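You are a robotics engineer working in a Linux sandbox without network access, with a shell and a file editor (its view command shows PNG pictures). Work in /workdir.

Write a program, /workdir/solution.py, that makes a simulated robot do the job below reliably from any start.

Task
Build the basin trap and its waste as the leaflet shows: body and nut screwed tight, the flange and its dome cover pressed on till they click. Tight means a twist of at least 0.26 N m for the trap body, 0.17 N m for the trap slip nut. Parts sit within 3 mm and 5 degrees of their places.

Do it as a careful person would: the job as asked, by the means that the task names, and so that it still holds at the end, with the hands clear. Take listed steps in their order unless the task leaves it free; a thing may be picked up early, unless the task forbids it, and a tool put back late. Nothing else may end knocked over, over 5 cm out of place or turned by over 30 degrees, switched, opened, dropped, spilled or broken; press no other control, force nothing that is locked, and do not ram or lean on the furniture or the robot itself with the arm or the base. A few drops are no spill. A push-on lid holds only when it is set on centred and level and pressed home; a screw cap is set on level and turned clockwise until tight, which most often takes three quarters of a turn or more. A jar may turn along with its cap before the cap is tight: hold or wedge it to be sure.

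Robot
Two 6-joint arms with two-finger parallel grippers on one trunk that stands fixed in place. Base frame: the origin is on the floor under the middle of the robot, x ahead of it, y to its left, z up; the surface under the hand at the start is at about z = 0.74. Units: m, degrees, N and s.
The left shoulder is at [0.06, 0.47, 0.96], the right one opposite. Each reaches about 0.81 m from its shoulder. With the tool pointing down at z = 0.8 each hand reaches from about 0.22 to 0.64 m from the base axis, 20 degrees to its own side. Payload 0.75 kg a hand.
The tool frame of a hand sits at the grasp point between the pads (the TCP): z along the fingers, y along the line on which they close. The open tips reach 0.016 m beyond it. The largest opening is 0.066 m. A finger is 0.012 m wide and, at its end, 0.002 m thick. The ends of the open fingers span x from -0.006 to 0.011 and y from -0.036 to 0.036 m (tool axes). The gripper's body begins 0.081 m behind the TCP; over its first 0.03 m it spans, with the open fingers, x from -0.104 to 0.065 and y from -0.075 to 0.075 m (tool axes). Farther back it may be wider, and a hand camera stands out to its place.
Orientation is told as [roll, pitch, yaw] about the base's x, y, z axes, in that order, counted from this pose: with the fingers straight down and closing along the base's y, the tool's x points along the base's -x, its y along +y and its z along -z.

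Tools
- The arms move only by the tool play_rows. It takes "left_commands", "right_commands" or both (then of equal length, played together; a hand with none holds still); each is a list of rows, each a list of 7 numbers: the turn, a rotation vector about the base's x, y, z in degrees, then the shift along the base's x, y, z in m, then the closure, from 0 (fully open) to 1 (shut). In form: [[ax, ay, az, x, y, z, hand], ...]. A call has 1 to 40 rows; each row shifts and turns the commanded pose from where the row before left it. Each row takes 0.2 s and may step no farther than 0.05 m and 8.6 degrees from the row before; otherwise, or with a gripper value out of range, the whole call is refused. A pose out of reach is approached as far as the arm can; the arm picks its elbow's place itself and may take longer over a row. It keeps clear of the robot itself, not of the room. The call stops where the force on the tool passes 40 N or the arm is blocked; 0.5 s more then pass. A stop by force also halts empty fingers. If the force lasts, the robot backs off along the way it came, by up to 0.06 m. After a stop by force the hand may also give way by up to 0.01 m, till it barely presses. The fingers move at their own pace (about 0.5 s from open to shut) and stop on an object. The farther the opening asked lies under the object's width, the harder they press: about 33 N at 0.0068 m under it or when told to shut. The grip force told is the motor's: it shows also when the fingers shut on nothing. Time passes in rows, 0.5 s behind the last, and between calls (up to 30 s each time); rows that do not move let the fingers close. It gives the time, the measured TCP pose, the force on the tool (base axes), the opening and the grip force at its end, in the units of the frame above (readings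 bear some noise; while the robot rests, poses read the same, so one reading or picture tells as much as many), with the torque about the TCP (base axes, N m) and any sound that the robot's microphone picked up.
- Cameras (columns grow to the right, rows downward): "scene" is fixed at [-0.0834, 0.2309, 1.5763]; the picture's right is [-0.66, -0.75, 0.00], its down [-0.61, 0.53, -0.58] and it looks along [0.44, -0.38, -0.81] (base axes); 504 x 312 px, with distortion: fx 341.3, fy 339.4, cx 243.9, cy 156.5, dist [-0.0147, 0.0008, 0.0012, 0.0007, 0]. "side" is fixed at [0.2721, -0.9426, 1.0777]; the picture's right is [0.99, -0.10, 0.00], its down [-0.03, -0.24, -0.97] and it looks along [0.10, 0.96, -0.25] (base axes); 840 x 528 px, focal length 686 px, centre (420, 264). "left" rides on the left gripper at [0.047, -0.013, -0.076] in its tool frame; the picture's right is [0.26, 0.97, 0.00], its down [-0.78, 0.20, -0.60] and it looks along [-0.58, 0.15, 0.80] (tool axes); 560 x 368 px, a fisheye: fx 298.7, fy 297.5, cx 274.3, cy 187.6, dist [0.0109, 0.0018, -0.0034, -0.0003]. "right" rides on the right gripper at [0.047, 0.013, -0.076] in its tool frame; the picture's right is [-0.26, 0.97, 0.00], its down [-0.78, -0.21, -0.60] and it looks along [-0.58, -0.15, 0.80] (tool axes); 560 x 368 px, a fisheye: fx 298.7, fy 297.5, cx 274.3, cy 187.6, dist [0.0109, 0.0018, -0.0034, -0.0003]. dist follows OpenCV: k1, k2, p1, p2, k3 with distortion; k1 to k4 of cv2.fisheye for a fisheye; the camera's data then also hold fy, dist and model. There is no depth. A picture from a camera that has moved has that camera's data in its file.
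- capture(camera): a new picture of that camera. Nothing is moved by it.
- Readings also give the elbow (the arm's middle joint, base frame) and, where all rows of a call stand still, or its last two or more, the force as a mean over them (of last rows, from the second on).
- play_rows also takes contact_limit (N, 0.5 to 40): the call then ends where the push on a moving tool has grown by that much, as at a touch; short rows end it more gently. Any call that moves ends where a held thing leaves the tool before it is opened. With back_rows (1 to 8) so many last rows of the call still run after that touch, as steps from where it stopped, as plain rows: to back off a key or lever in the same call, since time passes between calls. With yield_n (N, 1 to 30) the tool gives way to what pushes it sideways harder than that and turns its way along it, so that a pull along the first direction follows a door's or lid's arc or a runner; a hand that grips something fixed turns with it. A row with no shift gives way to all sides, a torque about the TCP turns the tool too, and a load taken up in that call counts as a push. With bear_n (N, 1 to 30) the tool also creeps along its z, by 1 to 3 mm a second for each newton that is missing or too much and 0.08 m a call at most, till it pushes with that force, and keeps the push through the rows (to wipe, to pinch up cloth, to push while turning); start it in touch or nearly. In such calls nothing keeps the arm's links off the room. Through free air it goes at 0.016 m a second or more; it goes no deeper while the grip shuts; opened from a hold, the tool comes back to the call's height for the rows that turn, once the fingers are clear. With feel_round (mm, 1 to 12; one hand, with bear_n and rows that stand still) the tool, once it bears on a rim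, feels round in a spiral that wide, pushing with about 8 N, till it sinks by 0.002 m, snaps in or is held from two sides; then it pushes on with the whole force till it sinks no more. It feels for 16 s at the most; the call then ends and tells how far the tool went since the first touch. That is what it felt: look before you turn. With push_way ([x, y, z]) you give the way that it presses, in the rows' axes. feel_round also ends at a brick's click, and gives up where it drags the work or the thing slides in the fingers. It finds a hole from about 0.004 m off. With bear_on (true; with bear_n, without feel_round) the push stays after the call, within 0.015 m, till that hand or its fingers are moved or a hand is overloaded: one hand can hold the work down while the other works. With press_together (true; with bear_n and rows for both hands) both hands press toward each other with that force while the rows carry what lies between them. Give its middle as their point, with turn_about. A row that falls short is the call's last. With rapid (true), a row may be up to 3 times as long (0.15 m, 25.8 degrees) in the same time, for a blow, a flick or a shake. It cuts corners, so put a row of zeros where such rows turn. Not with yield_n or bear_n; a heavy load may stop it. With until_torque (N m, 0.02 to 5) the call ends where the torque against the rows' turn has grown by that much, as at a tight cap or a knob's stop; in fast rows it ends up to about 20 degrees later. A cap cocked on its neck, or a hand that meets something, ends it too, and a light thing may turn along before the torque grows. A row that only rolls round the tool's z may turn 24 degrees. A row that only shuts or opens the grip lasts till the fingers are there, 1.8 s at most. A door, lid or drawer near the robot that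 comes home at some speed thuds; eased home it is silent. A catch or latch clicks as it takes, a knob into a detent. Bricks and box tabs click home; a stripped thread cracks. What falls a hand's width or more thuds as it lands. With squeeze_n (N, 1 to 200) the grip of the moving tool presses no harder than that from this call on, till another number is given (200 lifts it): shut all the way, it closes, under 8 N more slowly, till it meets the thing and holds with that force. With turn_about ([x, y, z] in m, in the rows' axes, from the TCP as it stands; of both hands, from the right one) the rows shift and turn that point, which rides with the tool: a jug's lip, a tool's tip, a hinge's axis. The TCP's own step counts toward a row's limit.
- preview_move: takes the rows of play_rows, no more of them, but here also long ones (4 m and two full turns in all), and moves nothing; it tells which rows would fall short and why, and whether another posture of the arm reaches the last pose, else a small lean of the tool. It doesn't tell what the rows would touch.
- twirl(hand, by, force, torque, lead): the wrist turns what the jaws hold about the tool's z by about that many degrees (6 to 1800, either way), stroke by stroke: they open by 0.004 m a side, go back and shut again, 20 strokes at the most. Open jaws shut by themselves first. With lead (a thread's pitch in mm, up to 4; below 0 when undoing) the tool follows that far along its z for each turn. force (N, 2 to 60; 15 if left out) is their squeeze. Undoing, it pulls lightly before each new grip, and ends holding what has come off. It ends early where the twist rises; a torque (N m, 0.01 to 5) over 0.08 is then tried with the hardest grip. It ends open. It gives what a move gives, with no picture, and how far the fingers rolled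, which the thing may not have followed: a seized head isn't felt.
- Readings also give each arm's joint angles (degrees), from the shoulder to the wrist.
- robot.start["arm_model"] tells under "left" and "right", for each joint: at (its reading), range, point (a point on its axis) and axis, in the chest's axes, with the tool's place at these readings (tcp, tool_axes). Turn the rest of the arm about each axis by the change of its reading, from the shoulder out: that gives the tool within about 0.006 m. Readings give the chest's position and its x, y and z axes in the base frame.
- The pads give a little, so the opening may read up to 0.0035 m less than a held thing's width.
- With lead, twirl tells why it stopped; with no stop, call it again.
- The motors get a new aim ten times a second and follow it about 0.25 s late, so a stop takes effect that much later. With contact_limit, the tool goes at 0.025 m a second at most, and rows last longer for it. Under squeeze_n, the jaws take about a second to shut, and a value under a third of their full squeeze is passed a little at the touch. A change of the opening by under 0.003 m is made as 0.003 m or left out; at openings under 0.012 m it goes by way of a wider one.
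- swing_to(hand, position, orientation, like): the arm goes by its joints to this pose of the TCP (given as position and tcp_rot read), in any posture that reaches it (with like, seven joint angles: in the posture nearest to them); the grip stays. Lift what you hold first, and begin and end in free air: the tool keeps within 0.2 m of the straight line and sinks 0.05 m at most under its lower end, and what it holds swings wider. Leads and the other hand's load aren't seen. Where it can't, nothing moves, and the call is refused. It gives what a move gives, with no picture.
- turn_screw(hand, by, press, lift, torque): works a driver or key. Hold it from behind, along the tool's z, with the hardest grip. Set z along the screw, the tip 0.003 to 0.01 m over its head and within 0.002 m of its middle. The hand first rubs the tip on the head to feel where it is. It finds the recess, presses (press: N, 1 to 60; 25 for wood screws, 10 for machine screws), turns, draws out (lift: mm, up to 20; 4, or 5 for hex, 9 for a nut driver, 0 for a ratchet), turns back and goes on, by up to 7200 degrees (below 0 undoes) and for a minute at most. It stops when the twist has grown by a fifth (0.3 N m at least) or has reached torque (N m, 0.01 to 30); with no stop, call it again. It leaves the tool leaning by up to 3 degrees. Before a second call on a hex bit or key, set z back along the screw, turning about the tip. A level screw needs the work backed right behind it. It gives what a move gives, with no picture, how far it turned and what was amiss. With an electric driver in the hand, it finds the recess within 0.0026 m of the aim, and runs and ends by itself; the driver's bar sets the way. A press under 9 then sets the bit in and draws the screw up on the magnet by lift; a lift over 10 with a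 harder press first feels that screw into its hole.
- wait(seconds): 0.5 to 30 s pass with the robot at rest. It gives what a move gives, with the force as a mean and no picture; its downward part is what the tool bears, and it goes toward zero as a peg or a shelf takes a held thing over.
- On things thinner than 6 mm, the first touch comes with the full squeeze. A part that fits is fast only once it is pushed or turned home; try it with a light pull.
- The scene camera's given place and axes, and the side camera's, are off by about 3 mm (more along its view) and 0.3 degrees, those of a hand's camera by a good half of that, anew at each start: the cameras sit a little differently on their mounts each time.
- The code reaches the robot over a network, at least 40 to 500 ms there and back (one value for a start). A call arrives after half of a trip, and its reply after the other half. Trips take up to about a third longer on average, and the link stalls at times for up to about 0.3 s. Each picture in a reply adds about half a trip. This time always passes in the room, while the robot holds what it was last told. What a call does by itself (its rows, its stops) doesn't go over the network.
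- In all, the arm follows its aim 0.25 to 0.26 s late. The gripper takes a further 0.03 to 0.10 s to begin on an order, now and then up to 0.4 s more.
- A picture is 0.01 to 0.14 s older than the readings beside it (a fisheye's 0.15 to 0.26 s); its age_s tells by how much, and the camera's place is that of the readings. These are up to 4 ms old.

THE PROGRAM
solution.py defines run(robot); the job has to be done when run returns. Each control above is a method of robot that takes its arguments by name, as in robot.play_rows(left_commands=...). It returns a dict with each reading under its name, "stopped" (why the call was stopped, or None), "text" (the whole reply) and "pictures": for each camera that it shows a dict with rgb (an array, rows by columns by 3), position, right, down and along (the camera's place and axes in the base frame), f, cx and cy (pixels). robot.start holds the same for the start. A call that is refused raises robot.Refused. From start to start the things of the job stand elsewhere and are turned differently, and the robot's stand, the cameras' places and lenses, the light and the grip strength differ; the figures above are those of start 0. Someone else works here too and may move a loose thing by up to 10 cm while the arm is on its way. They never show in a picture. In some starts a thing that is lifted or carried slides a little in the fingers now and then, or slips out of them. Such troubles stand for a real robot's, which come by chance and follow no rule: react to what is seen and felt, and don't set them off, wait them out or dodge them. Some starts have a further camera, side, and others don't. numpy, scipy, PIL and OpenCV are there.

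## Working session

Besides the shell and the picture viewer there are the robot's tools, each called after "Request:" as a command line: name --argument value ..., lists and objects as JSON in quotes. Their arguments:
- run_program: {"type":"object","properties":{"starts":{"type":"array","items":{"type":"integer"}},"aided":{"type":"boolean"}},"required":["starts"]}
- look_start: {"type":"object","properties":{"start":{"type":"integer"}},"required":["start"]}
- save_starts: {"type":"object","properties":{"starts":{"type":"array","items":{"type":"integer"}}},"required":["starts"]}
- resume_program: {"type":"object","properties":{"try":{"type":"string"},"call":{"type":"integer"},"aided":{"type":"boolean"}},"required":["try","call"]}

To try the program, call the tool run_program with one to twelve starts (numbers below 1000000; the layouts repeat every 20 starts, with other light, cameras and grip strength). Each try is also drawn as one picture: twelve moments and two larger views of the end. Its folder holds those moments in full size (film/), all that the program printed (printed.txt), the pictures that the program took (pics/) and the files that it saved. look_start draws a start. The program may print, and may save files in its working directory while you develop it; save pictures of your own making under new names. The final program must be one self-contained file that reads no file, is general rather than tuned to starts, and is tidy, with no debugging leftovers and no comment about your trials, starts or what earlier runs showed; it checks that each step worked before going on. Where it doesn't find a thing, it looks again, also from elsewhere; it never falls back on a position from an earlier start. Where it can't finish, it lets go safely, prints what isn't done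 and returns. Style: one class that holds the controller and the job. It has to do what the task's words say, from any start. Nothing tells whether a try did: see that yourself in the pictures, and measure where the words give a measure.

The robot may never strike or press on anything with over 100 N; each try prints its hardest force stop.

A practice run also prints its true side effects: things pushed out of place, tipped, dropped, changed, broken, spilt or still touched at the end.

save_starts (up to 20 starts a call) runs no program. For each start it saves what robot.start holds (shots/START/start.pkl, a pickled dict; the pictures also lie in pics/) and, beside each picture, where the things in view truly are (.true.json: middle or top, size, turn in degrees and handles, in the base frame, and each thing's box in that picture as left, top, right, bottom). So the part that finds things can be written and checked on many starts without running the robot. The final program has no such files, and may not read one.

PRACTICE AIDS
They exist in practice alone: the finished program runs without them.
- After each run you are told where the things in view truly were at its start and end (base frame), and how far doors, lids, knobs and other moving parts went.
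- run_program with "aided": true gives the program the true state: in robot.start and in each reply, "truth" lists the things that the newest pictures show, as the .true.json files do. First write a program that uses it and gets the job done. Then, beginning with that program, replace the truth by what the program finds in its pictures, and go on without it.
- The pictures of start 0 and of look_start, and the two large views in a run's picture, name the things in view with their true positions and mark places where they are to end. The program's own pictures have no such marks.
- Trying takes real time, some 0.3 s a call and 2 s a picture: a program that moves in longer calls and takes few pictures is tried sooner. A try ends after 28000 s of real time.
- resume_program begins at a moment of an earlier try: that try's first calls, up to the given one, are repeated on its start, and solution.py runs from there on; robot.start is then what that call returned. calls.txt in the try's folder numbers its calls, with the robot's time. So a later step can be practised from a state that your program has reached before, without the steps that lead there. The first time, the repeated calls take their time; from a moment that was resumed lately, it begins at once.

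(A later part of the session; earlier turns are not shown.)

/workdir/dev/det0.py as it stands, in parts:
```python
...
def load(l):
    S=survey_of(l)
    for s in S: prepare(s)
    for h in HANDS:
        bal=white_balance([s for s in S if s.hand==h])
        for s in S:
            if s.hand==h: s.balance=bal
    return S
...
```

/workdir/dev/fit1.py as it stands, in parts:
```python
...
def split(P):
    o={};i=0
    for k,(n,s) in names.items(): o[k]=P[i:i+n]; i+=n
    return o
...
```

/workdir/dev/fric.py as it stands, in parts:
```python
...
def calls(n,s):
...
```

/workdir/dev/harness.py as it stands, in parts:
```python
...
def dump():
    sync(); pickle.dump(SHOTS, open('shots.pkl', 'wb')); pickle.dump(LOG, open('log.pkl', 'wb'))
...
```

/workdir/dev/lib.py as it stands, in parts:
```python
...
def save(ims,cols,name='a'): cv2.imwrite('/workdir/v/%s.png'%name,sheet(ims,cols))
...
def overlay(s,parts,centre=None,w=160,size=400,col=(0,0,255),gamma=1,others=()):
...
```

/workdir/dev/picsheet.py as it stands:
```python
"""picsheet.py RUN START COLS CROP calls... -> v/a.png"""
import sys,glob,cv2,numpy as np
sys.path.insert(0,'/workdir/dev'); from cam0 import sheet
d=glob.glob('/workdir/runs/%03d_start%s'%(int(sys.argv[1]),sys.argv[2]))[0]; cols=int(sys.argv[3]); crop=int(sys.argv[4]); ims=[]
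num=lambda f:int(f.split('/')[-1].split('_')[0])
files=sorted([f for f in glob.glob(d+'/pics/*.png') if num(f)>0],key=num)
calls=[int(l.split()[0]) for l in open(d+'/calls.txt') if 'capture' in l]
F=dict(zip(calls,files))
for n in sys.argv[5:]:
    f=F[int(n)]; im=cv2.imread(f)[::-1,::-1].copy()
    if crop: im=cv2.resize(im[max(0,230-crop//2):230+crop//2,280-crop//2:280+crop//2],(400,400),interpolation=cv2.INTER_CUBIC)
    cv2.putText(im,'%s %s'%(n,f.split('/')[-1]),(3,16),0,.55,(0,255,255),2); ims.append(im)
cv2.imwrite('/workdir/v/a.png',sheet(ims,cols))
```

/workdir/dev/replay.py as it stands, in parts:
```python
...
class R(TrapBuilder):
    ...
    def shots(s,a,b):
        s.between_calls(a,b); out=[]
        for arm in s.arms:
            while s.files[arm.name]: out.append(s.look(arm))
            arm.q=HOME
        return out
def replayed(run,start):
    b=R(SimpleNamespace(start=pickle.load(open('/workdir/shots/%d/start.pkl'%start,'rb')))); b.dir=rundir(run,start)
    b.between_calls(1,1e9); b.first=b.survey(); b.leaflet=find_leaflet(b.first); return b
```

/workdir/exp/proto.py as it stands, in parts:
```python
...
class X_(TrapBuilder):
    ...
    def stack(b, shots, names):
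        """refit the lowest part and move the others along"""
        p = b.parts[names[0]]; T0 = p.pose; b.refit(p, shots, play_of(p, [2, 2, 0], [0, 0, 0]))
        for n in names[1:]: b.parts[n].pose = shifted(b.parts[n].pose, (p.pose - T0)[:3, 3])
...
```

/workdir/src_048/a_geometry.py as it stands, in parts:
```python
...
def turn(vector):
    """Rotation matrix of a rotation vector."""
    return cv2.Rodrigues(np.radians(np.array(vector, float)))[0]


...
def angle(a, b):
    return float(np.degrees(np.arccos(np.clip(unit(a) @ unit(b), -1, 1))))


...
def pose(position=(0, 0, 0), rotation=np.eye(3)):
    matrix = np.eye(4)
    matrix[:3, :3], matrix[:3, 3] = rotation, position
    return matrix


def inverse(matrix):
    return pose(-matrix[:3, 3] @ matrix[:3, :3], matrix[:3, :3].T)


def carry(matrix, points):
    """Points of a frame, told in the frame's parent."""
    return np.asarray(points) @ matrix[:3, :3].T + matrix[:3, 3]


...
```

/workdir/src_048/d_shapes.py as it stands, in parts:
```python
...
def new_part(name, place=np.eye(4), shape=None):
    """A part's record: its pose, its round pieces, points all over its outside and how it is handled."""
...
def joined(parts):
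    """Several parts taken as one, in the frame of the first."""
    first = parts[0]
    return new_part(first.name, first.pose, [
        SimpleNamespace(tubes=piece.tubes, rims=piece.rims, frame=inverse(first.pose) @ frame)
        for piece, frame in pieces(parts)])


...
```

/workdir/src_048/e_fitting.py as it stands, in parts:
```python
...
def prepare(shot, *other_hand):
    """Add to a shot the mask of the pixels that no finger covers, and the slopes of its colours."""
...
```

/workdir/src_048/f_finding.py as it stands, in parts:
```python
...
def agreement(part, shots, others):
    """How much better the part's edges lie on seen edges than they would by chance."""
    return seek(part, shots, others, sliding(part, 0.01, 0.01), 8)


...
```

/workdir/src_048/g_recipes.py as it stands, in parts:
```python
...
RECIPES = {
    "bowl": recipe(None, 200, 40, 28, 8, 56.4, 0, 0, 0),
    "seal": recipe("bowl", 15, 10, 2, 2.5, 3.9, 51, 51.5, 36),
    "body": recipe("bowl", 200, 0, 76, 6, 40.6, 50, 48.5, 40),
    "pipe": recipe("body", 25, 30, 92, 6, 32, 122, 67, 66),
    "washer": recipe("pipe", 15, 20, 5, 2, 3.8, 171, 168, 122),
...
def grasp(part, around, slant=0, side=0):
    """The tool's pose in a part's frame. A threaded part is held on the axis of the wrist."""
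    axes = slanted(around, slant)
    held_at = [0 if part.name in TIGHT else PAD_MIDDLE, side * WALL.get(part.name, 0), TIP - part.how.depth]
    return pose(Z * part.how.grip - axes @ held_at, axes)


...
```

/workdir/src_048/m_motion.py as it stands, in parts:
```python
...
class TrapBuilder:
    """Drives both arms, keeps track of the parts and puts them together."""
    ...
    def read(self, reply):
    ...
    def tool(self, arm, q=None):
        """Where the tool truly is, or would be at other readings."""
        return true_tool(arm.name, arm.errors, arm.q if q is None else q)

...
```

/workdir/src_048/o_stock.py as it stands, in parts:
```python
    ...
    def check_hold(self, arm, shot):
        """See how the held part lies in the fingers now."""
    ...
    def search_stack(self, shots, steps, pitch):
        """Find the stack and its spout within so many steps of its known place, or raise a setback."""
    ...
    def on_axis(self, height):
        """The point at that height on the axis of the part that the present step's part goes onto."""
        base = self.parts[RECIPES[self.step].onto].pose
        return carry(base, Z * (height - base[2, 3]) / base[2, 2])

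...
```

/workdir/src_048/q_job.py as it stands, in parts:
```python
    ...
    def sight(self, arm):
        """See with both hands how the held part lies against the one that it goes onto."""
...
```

```bash
cd /workdir && cat dev/t205b.py; grep -h -A14 "=== STEP washer" runs/04[36]_*/printed.txt | grep -c sight; python - <<'E'
import glob,re
for f in sorted(glob.glob('/workdir/runs/04[1236]_*/printed.txt')):
    t=open(f).read()
    for part,nxt in (('washer','ring'),):
        m=re.search(r'=== STEP %s(.*?)=== STEP %s'%(part,nxt),t,re.S)
        if not m: continue
        L=m.group(1).split('\n'); out=[]
        for a,b in zip(L,L[1:]):
            if 'lowered' in a and 'sight' in b: out.append('S'+re.sub(r' stack moved.*','',b.split('sight: off axis')[1]).replace('base tilt','bt')+' push'+a.split('push')[1].split('F')[0])
            if 'proud' in b: out.append('proud'+b.split('proud')[1]+' t'+a.split('tilt')[1].split()[0])
        print(f[14:26],' | '.join(out))
E
```

```text
exec(open('/workdir/dev/replay.py').read())
S,V=pickle.load(open('/tmp/s205.pkl','rb')); b=TrapBuilder.__new__(TrapBuilder); vars(b).update(V)
B=inverse(pose([.393,.086,.748],turn(Z*(-91+90)))); c=carry(B,[.285,.019,.748]); print(c)
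b.done=['bowl','seal','body','pipe','washer','ring','nut']; b.step='flange'
b.stack=[new_part(n,pose(c*[1,1,0]+Z*RECIPES[n].seat,turn(Z*-83))) for n in b.done]; b.parts={p.name:p for p in b.stack}
b.search_stack([S[1159],S[1161],S[926]],1,.006); print('stack',b.stack[0].pose[:3,3])
arm=b.arms[1]; part=b.parts['flange']=arm.held=new_part('flange'); arm.gap=.057
# planned hold
best=None
for sl in (-20,-10,0,10,20):
    arm.hold=inverse(grasp(part,0,sl)); part.pose=S[921].tool@arm.hold; b.check_hold(arm,S[921]); a=agreement(part,[S[921]],[]); print(sl,'%.2f'%a,angle(inverse(arm.hold)[:3,2],-Z))
    if best is None or a>best[0]: best=(a,arm.hold)
arm.hold=best[1]; ims=[]
ks=sorted(S)[4:-2]
for r,l in zip(ks[::2],ks[1::2]):
    queue=[S[r],S[l]]; b.look=lambda arm:queue.pop(0); arm.q=S[r].q; b.tool=lambda arm,q=None:S[r].tool
    cam=S[l].camera.copy(); b.sight(arm); p=part
    print(r,'off',((p.pose[:2,3]-b.on_axis(p.pose[2,3])[:2])*1e3).round(1),'z %.1f'%(p.pose[2,3]*1e3),'tilt',np.degrees(p.pose[:2,2]).round(1),'slant %.1f'%angle(inverse(arm.hold)[:3,2],-Z),'agree %.2f %.2f'%tuple(agreement(p,[s],b.stack) for s in (S[r],S[l])),'stack',(b.stack[0].pose[:2,3]*1e3).round(1),'camshift',((S[l].camera-cam)[:3,3]*1e3).round(1), 'stack agree %.2f %.2f'%tuple(agreement(joined(b.stack),[s],[p]) for s in (S[r],S[l])))
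    if r in (929,947,966,982,1003,1153):
        ims+=[overlay(S[r],[p,*b.stack],carry(p.pose,Z*.03),220,500),overlay(S[l],[p,*b.stack],carry(p.pose,Z*.0),170,500)]
print('left view right-axis',S[l].camera[:3,0],'along',S[l].camera[:3,2], 'right cam', S[r].camera[:3,3]-b.stack[0].pose[:3,3])
save(ims,4)
14
041_start43/ proud 0.0 t1.0
041_start46/ proud 0.8 t2.0
041_start48/ proud 40.8 t5.4 | proud 0.3 t0.4
041_start49/ proud 1.0 t2.0
041_start52/ proud 0.7 t1.5
041_start55/ proud 47.3 t5.6 | proud 0.1 t0.2
041_start61/ proud 0.3 t0.1
041_start64/ proud 0.5 t0.6
042_start68/ proud 37.2 t1.9 | proud 0.5 t1.0
042_start70/ proud 0.6 t0.9
042_start71/ proud 1.2 t2.0
042_start73/ proud 39.5 t4.9 | proud 0.6 t0.7
042_start77/ proud 1.0 t1.4
042_start78/ proud 0.4 t0.3
042_start79/ proud 1.1 t2.2
046_start100 proud 0.5 t0.9
046_start104 proud 1.4 t3.8
046_start105 proud 0.3 t0.3
046_start106 proud 40.5 t6.1 | proud 0.4 t0.4
046_start112 proud 0.4 t0.6
046_start114 proud 0.3 t0.1
046_start117 proud 0.6 t0.8
```

```bash
cd /workdir && python - <<'E'
import glob,re
for part,nxt in (('washer','ring'),('seal','body'),('ring','nut')):
  print(part)
  for f in sorted(glob.glob('/workdir/runs/04[1236]_*/printed.txt')):
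        t=open(f).read()
        m=re.search(r'=== STEP %s(.*?)=== STEP %s'%(part,nxt),t,re.S)
        if not m: continue
        L=m.group(1).split('\n'); out=[]; low=None
        for a,b in zip(L,L[1:]):
            if 'lowered' in b: low=b
            if 'sight:' in b and low: out.append('S'+re.sub(r' base tilt.*','',b.split('sight: off axis')[1])+' push'+low.split('push')[1].split('F')[0]); low=None
            if 'proud' in b: out.append('proud'+b.split('proud')[1]+' t'+a.split('tilt')[1].split()[0])
        print(f[14:26],' | '.join(out))
E
cat > dev/t232.py <<'E'
exec(open('/workdir/dev/replay.py').read())
b=replayed(49,232)
S={s.n:s for s in b.shots(630,790)}
pickle.dump((S,{k:v for k,v in vars(b).items() if k not in('robot','reply','first')}),open('/tmp/s232.pkl','wb')); print(sorted(S))
E
OMP_NUM_THREADS=1 python dev/t232.py
```

```text
washer
041_start43/ S [-1.8, 0.2] z 168.9 tilt [-0.4  2.3] push 9.0  | proud 0.0 t1.0
041_start46/ S [-0.1, -1.1] z 166.4 tilt [ 0.6 -0.9] push 0  | proud 0.8 t2.0
041_start48/ S [-0.5, 0.8] z 166.3 tilt [ 1.2 -0.8] push 0  | proud 40.8 t5.4 | proud 0.3 t0.4
041_start49/ S [0.1, 0.4] z 168.3 tilt [-0.4 -0.3] push 9.0  | proud 1.0 t2.0
041_start52/ S [-1.6, 2.3] z 169.1 tilt [ 0.5 -0.5] push 9.0  | S [0.1, 0.1] z 169.6 tilt [0.6 0.2] push 9.0  | proud 0.7 t1.5
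041_start55/ S [1.1, -0.4] z 170.5 tilt [-2.5 -0.3] push 9.0  | S [0.6, 0.3] z 170.9 tilt [-2.  -1.9] push 9.0  | S [1.0, -0.0] z 169.7 tilt [ 0.2 -1.5] push 9.0  | proud 47.3 t5.6 | S [0.1, 0.1] z 189.9 tilt [-3.3  0.3] push 15.0  | S [1.0, -0.2] z 169.1 tilt [-1.7  0. ] push 9.0  | proud 0.1 t0.2
041_start61/ S [-0.5, -0.9] z 167.9 tilt [-0.5  0.1] push 0.0  | proud 0.3 t0.1
041_start64/ S [0.7, 1.0] z 168.2 tilt [-0.4 -2.1] push 0  | proud 0.5 t0.6
042_start68/ S [0.8, 1.0] z 167.1 tilt [ 0.6 -1.1] push 0  | proud 37.2 t1.9 | proud 0.5 t1.0
042_start70/ S [0.7, 0.0] z 168.2 tilt [-1.4  0.7] push 0  | proud 0.6 t0.9
042_start71/ S [0.1, -0.1] z 167.8 tilt [-0.1 -0.6] push 0.0  | proud 1.2 t2.0
042_start73/ S [-0.5, 0.4] z 169.7 tilt [ 3.7 -1.5] push 9.0  | proud 39.5 t4.9 | proud 0.6 t0.7
042_start77/ S [0.3, 0.2] z 169.5 tilt [1.2 2.2] push 0.0  | proud 1.0 t1.4
042_start78/ S [0.7, -0.5] z 167.8 tilt [-1.1  1. ] push 0.0  | proud 0.4 t0.3
042_start79/ S [-1.7, -0.1] z 167.6 tilt [0.3 1.5] push 0.0  | proud 1.1 t2.2
046_start100 S [2.2, 1.3] z 167.1 tilt [ 0.6 -1.3] push 0.0  | S [1.2, -0.9] z 167.1 tilt [ 0.4 -0.6] push 0.0  | proud 0.5 t0.9
046_start104 S [0.5, -0.5] z 167.6 tilt [0.5 0.7] push 0.0  | proud 1.4 t3.8
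046_start105 S [0.5, -0.4] z 169.7 tilt [-1.6  0.5] push 9.0  | proud 0.3 t0.3
046_start106 S [1.5, -0.8] z 168.4 tilt [2.  1.9] push 0.0  | proud 40.5 t6.1 | proud 0.4 t0.4
046_start112 S [0.8, 0.8] z 168.6 tilt [-1.1 -1.8] push 0.0  | proud 0.4 t0.6
046_start114 S [0.3, 1.6] z 169.7 tilt [-0.2 -0.6] push 9.0  | proud 0.3 t0.1
046_start117 S [-0.3, 0.1] z 167.8 tilt [ 0.4 -2.2] push 0.0  | proud 0.6 t0.8
seal
041_start43/ S [0.6, -0.2] z 52.7 tilt [-0.9  0.2] push 9.0  | proud 11.5 t1.4 | proud 3.1 t4.3 | proud 1.0 t1.3
041_start46/ S [0.4, 0.3] z 50.0 tilt [ 0.6 -0.6] push 0  | proud 11.8 t1.3 | proud 2.9 t4.2 | proud 2.4 t3.5
041_start48/ S [-0.3, 1.5] z 51.5 tilt [-1.3 -0.5] push 3.0  | S [0.2, -0.0] z 50.7 tilt [ 0.7 -0.8] push 3.0  | proud 12.2 t3.1 | proud 3.1 t1.4 | proud 1.2 t1.3
041_start49/ S [-0.8, 0.8] z 51.6 tilt [-0.3  0.1] push 3.0  | proud 11.2 t2.9 | proud 1.4 t1.4
041_start52/ S [0.7, 0.8] z 52.3 tilt [-0.5  1.1] push 9.0  | proud 12.9 t3.1 | proud 2.6 t3.3 | proud 1.2 t1.5
041_start55/ S [-0.5, 0.8] z 49.5 tilt [-0.1 -0.4] push 3.0  | proud 11.9 t1.3 | proud 3.4 t4.4 | proud 0.7 t0.8
041_start61/ S [-0.1, -0.4] z 52.9 tilt [-0.1 -0.2] push 9.0  | proud 13.0 t3.9 | proud 0.7 t0.5
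041_start64/ S [0.3, -0.7] z 51.0 tilt [-0.4  0.6] push 0  | proud 6.6 t2.5 | proud 9.1 t4.8 | proud 1.2 t1.6
042_start68/ S [0.3, -0.2] z 51.3 tilt [ 0.5 -0.6] push 3.0  | proud 11.0 t1.8 | proud 1.9 t3.8 | proud 0.6 t0.8
042_start70/ S [0.2, -0.5] z 50.7 tilt [0.5 0.4] push 0  | proud 10.7 t0.7 | proud 2.6 t1.6 | proud 3.5 t4.9
042_start71/ S [-0.3, -1.0] z 51.7 tilt [-0.  -0.2] push 0.0  | proud 10.7 t0.7 | proud 1.5 t2.7
042_start73/ S [0.5, -1.2] z 57.3 tilt [1.  1.4] push 9.0  | S [-0.3, -0.7] z 56.8 tilt [0.2 0.2] push 9.0  | S [1.1, -0.8] z 53.5 tilt [-0.8 -0.5] push 9.0  | S [0.8, -1.0] z 51.9 tilt [-0.6  0.2] push 9.0  | S [0.6, -0.1] z 52.0 tilt [1.2 1.8] push 0  | proud 12.2 t2.5 | proud 2.3 t3.0 | proud 3.4 t4.8
042_start76/ S [0.6, -0.9] z 52.6 tilt [-1.2  0.2] push 9.0  | proud 10.9 t1.4 | proud 2.6 t3.3 | proud 2.6 t3.3
042_start77/ S [-0.6, 0.7] z 50.4 tilt [-0.  -0.5] push 3.0  | proud 11.9 t3.4 | proud 3.3 t4.1 | proud 1.8 t2.6
042_start78/ S [-0.2, -0.6] z 52.9 tilt [-0.1  1.8] push 0  | proud 11.0 t1.2 | proud 1.1 t1.6
042_start79/ S [0.4, 1.1] z 51.6 tilt [-0.7 -0.8] push 3.0  | proud 11.5 t1.4 | proud 2.5 t3.6 | proud 3.4 t4.3
046_start100 S [-0.1, 0.8] z 51.6 tilt [ 1.8 -0.7] push 9.0  | proud 12.8 t1.4 | proud 1.2 t0.9
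046_start104 S [-0.2, -1.0] z 50.7 tilt [-0.5 -0.4] push 0.0  | proud 11.8 t3.3 | proud 1.0 t1.2
046_start105 S [0.6, 0.7] z 50.1 tilt [-0.2 -1.6] push 0  | proud 10.7 t0.8 | proud 1.6 t1.0
046_start106 S [0.2, -0.2] z 50.8 tilt [ 0.6 -0.1] push 0.0  | proud 11.1 t1.2 | proud 2.8 t4.3 | proud 2.2 t3.4
046_start112 S [0.3, 0.5] z 53.3 tilt [ 0.7 -0.9] push 9.0  | proud 12.9 t2.5 | proud 1.9 t1.2 | proud 1.8 t2.2
046_start114 S [-0.5, 0.6] z 51.5 tilt [-0.3 -0.2] push 0.0  | proud 11.4 t2.0 | proud 0.7 t1.4
046_start117 S [0.4, -1.0] z 66.0 tilt [0.1 0.7] push 0.0  | S [-0.4, -0.9] z 52.1 tilt [0.4 1.3] push 0  | proud 10.5 t0.6 | proud 0.6 t1.1
ring
041_start43/ S [0.3, -0.4] z 158.1 tilt [-0.7  2. ] push 3.0  | proud 1.1 t1.6
041_start46/ S [-0.6, 0.6] z 159.7 tilt [-3.9 -0.4] push 0.0  | proud 0.0 t0.7
041_start48/ S [-0.3, -0.7] z 160.6 tilt [ 1.1 -0.9] push 0.0  | proud 0.4 t0.8
041_start49/ S [-0.3, 0.5] z 159.8 tilt [-0.8  1.2] push 3.0  | proud 0.0 t0.1
041_start52/ S [-0.4, 0.4] z 162.5 tilt [-0.9  4.4] push 0.0  | proud 1.1 t1.7
041_start55/ S [0.6, -1.2] z 159.8 tilt [-1.4  2.9] push 0.0  | proud 0.3 t0.3
041_start61/ S [-0.9, 0.1] z 159.9 tilt [-0.8  0.1] push 0.0  | proud -0.2 t0.5
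041_start64/ S [-0.6, 0.1] z 159.3 tilt [-2.8  1.1] push 0.0  | proud 0.5 t0.9
042_start68/ S [0.4, 0.0] z 159.1 tilt [-0.8  1.1] push 0.0  | proud 0.2 t0.8
042_start70/ S [-0.6, 0.1] z 160.2 tilt [-0.3 -0.3] push 0.0  | proud 0.2 t0.4
042_start71/ S [-0.9, 0.5] z 159.3 tilt [ 1.4 -1.3] push 0.0  | proud 0.5 t0.4
042_start73/ S [0.1, 0.5] z 161.3 tilt [-2.4  4.2] push 3.0  | proud 1.2 t2.0
042_start77/ S [-0.1, 0.3] z 159.8 tilt [-2.4  1.5] push 0.0  | proud 1.9 t0.4 | proud 1.9 t1.2 | proud 1.6 t2.1
042_start78/ S [0.5, -0.3] z 160.2 tilt [-1.7  1. ] push 0.0  | proud 0.1 t0.3
042_start79/ S [-1.0, -0.4] z 156.9 tilt [ 0.6 -0.9] push 0.0  | proud 0.3 t0.7
046_start100 S [-0.4, 0.1] z 159.7 tilt [ 0.1 -0.8] push 0.0  | proud 1.2 t2.0
046_start104 S [-0.8, 0.2] z 156.9 tilt [2.1 3.3] push 0.0  | proud 0.4 t1.4
046_start105 S [0.4, -0.4] z 157.8 tilt [-3.9  4.1] push 0.0  | proud 0.2 t0.4
046_start106 S [-0.5, 0.2] z 159.7 tilt [-2.   5.1] push 0.0  | proud 0.3 t0.2
046_start112 S [-0.7, 0.1] z 160.8 tilt [-1.7  7.4] push 0.0  | proud 0.4 t0.3
046_start114 S [-0.2, 0.2] z 158.4 tilt [ 0.2 -1.3] push 0.0  | proud 0.6 t1.0
046_start117 S [0.7, -0.1] z 160.0 tilt [-4.   3.2] push 0.0  | proud 0.7 t0.4
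[634, 635, 640, 642, 648, 651, 658, 662, 663, 664, 667, 668, 683, 684, 689, 691, 697, 719, 721, 727, 747, 749, 763, 765, 767, 769, 772, 774, 778, 780, 782, 784, 786, 788]
```

```bash
cd /workdir && cat > dev/t232b.py <<'E'
exec(open('/workdir/dev/replay.py').read())
S,V=pickle.load(open('/tmp/s232.pkl','rb')); b=TrapBuilder.__new__(TrapBuilder); vars(b).update(V)
B=inverse(pose([.394,-.14,.748],turn(Z*(-90+90)))); c=carry(B,[.283,-.069,.748]); print(c)
b.done=['bowl','seal','body','pipe']; b.step='washer'
b.stack=[new_part(n,pose(c*[1,1,0]+Z*RECIPES[n].seat,turn(Z*-40))) for n in b.done]; b.parts={p.name:p for p in b.stack}
b.search_stack([S[640],S[642],S[662]],1,.006); print('stack',b.stack[0].pose[:3,3])
arm=b.arms[0]; part=b.parts['washer']=arm.held=new_part('washer'); arm.gap=.003
for s in S.values():
    if s.n in (658,663,667,683): s.gap=.003; prepare(s)
best=None
for sl,side in product((-20,-10,0,10,20),(-1,1)):
    arm.hold=inverse(grasp(part,0,sl,side)); part.pose=S[658].tool@arm.hold; b.check_hold(arm,S[658]); a=agreement(part,[S[658]],[]); print(sl,side,'%.2f'%a,angle(inverse(arm.hold)[:3,2],-Z))
    if best is None or a>best[0]: best=(a,arm.hold)
arm.hold=best[1]; ims=[]
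for r,l in ((663,664),(667,668),(683,684)):
    prepare(S[l],S[r].tool,.003)
    queue=[S[r],S[l]]; b.look=lambda arm:queue.pop(0); arm.q=S[r].q; b.tool=lambda arm,q=None:S[r].tool
    cam=S[l].camera.copy(); b.sight(arm); p=part
    print(r,'off',((p.pose[:2,3]-b.on_axis(p.pose[2,3])[:2])*1e3).round(1),'z %.1f'%(p.pose[2,3]*1e3),'tilt',np.degrees(p.pose[:2,2]).round(1),'base tilt',np.degrees(b.parts['pipe'].pose[:2,2]).round(1),'agree %.2f %.2f'%tuple(agreement(p,[s],b.stack) for s in (S[r],S[l])),'stack',(b.stack[0].pose[:2,3]*1e3).round(1),'camshift',((S[l].camera-cam)[:3,3]*1e3).round(1), 'stack agree %.2f %.2f'%tuple(agreement(joined(b.stack),[s],[p]) for s in (S[r],S[l])))
    ims+=[overlay(S[r],[p,*b.stack],carry(p.pose,Z*.0),180,600),overlay(S[l],[p,*b.stack],carry(p.pose,Z*.0),120,600)]
print('watcher along',S[l].camera[:3,2], 'pos',S[l].camera[:3,3]-p.pose[:3,3],'holder cam', S[r].camera[:3,3]-p.pose[:3,3])
save(ims[0::2]+ims[1::2],3)
E
OMP_NUM_THREADS=1 python dev/t232b.py
```

```text
[-0.11  0.07  0.  ]
stack [-0.11  0.07  0.  ]
-20 -1 0.11 20.35039578841648
-20 1 0.01 20.84300009892062
-10 -1 0.12 10.089395770907466
-10 1 0.03 11.024347032967503
0 -1 0.21 0.29790550957593076
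0 1 0.04 0.8506653893077193
10 -1 0.21 10.031037648400318
10 1 0.02 9.035411617548828
20 -1 0.21 20.042767251935558
20 1 0.02 19.1400226772465
663 off [-0.2 -0.9] z 183.7 tilt [2.7 1.4] base tilt [-0.1  0.1] agree 0.20 0.26 stack [-114.7   70.2] camshift [0.1 0.6 0.2] stack agree 0.22 0.20
667 off [-0.9  1.4] z 176.3 tilt [-1.3 -1.5] base tilt [-0.2 -0.3] agree 0.22 0.07 stack [-114.8   70. ] camshift [ 0.1  0.6 -0. ] stack agree 0.21 0.18
683 off [-0.1  0.4] z 169.2 tilt [-0.9 -1.5] base tilt [-0.4  0.3] agree 0.20 0.15 stack [-114.5   70.1] camshift [0.2 0.8 0.2] stack agree 0.19 0.14
watcher along [-0.79  0.61  0.1 ] pos [ 0.14 -0.09  0.02] holder cam [-0.01 -0.02  0.1 ]
```

View /workdir/v/a.png

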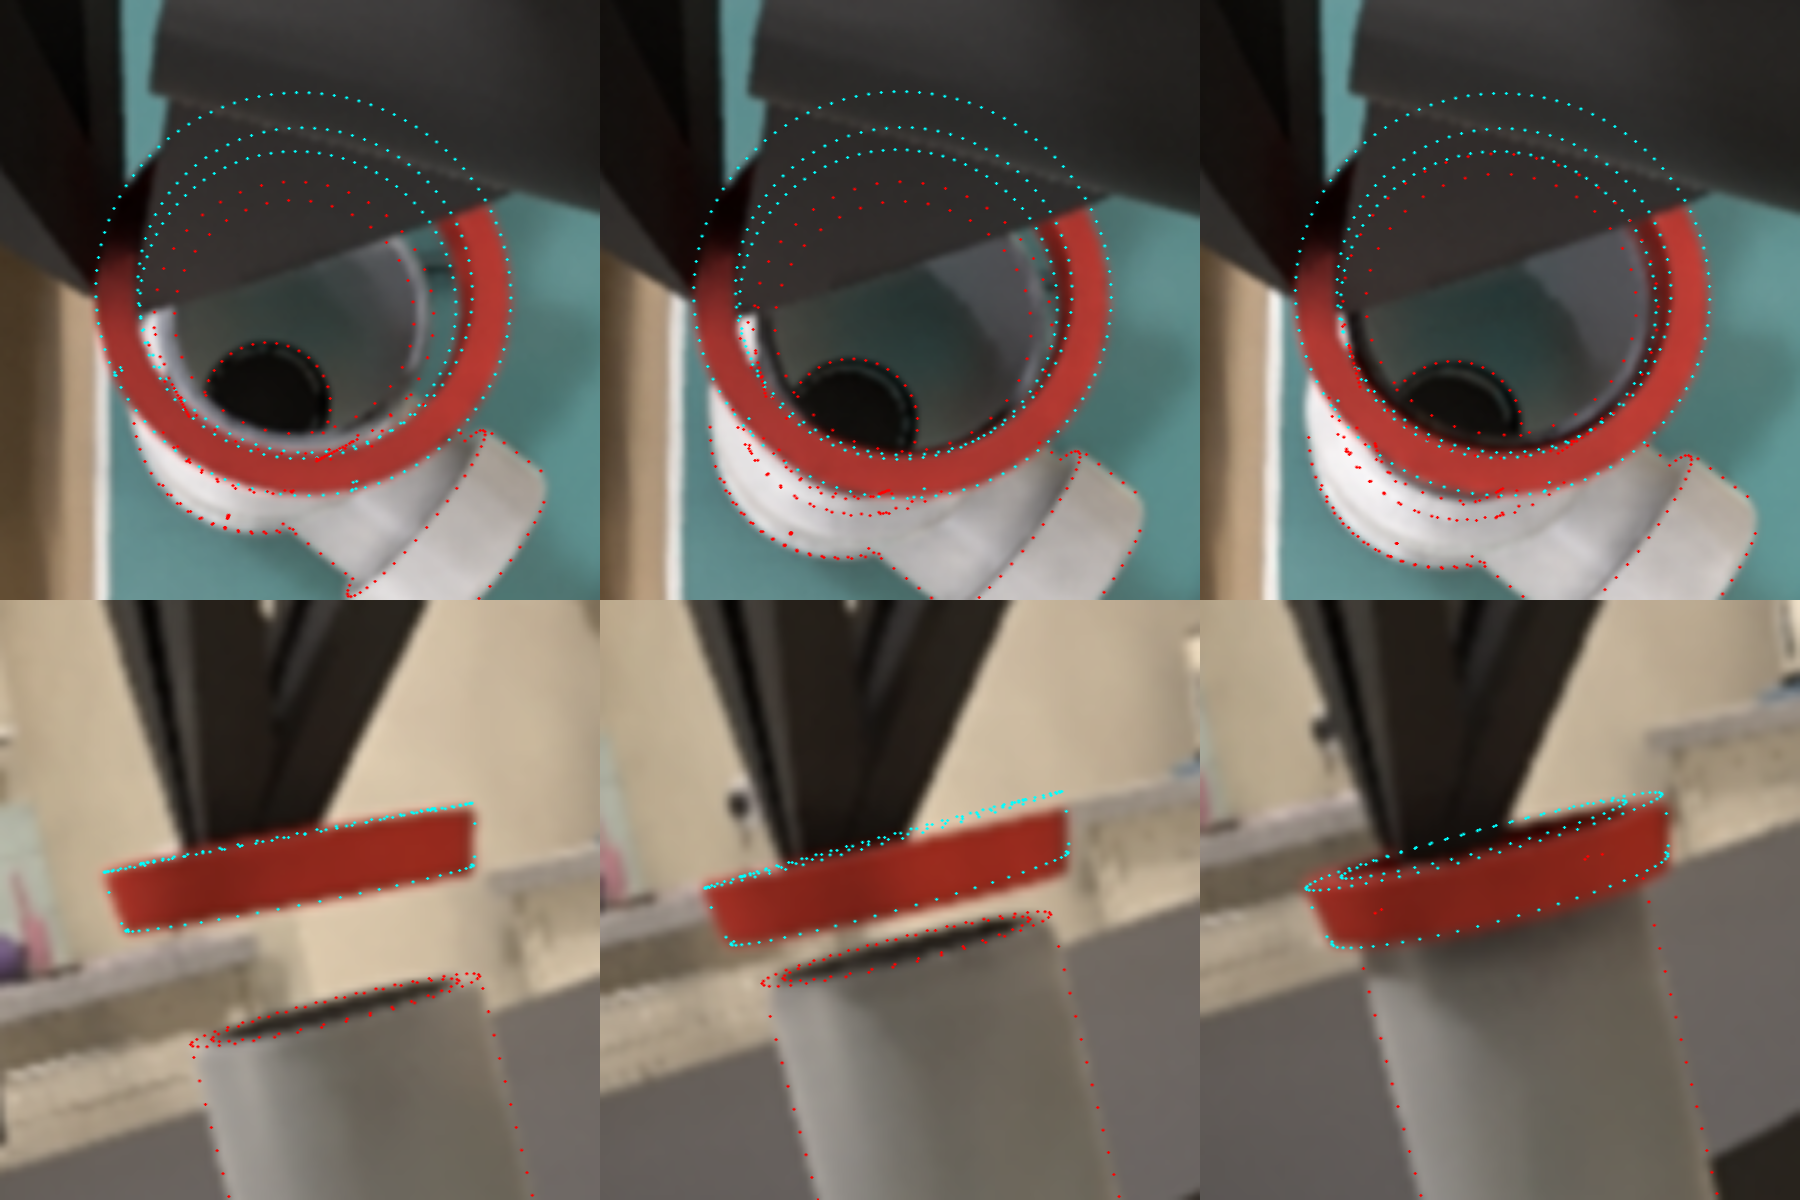

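```bash
cd /workdir && grep -h SOUND runs/0[34]*/printed.txt | sed 's/.*SOUND//' | sed -E 's/[0-9]+(\.[0-9]+)?/N/g' | cut -c1-200 | sort | uniq -c | sort -rn | head -20; cat > dev/caps.py <<'E'
import glob,sys
d=glob.glob('/workdir/runs/%03d_start%s'%(int(sys.argv[1]),sys.argv[2]))[0]
num=lambda f:int(f.split('/')[-1].split('_')[0])
files=sorted([f for f in glob.glob(d+'/pics/*.png') if num(f)>0],key=num)
L=[l.split() for l in open(d+'/calls.txt')]
caps=[l for l in L if 'capture' in l]
print(' '.join('%s@%d%s'%(l[0],float(l[1]),f.split('_')[-1][0]) for l,f in zip(caps,files) if int(sys.argv[3])<=int(l[0])<=int(sys.argv[4])))
print('swings',' '.join(l[0] for l in L if 'swing_to' in l and int(sys.argv[3])<=int(l[0])<=int(sys.argv[4])))
E
python dev/caps.py 49 229 780 1100; python dev/caps.py 49 221 50 260;  python dev/caps.py 49 232 625 710
```

```text
     45  ['heard: snap']
     14  ['heard: thud']
826@1452l 828@1461r 834@1483r 836@1486r 844@1497r 847@1510l 848@1510r 849@1510l 852@1514r 853@1514l 869@1539r 870@1540l 875@1545r 877@1547l 882@1568l 908@1612l 910@1620r 916@1640l 919@1645l 927@1656l 930@1671r 931@1671l 932@1672r 935@1676l 936@1676r 947@1695l 948@1695r 953@1700l 955@1703r 962@1723r 965@1728r 974@1740r 978@1758l 979@1758r 980@1758l 983@1762r 984@1762l 998@1784r 999@1784l 1004@1789r 1006@1791l 1011@1811l
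swings 815 830 880 912 957 959 1008 1025
50@130r 52@138r 54@141r 59@177l 62@182l 69@193l 71@196l 80@210l 85@224l 88@230l 95@241l 98@254r 99@254l 100@255r 102@257l 103@258r 113@274l 114@275r 119@281l 121@285r 126@305l 154@356l 156@363r 170@394l 172@400l 174@406l 176@412l 178@420l 180@424l 184@435r 186@439r 188@444r 190@451r 192@457r 194@460r 198@475r 200@480r 203@493l 206@505r 209@513r 211@519l 216@537r 219@542r 228@557r 230@566r 240@582r 245@595r 253@610l 255@614l 257@618l 259@624l
swings 56 82 123 162 168 182 196 208 213 242
625@1327l 626@1327r 631@1333l 633@1336r 639@1356r 660@1395r 662@1404l 668@1429r 687@1463r 689@1469l 703@1497l 705@1501l 707@1506l 709@1512l
swings 635 637 666 695 701
```

```bash
cd /workdir && sed -n '876,911p' runs/049_start229/calls.txt | tr '\n' ';'; python dev/picsheet.py 49 229 4 240 869 870 875 877 882 908 910 && cp v/a.png v/b.png && python dev/picsheet.py 49 221 4 240 102 103 113 114 119 121 126 154 156 198 200 203
```

```text
876 1547.5 s play_rows;877 1547.6 s capture;878 1556.2 s play_rows;879 1562.7 s play_rows;880 1563.7 s swing_to;881 1568.8 s play_rows;882 1568.8 s capture;883 1570.0 s play_rows;884 1572.5 s play_rows;885 1574.1 s play_rows;886 1575.7 s play_rows;887 1577.3 s play_rows;888 1578.9 s play_rows;889 1580.5 s play_rows;890 1582.0 s play_rows;891 1583.6 s play_rows;892 1585.4 s play_rows;893 1587.4 s play_rows;894 1589.4 s play_rows;895 1591.4 s play_rows;896 1593.4 s play_rows;897 1595.3 s play_rows;898 1597.3 s play_rows;899 1599.3 s play_rows;900 1601.3 s play_rows;901 1603.2 s play_rows;902 1605.2 s play_rows;903 1607.2 s play_rows;904 1608.3 s play_rows;905 1609.3 s play_rows;906 1610.9 s play_rows;907 1612.3 s play_rows;908 1612.3 s capture;909 1619.9 s play_rows;910 1620.0 s capture;911 1627.0 s play_rows;
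```

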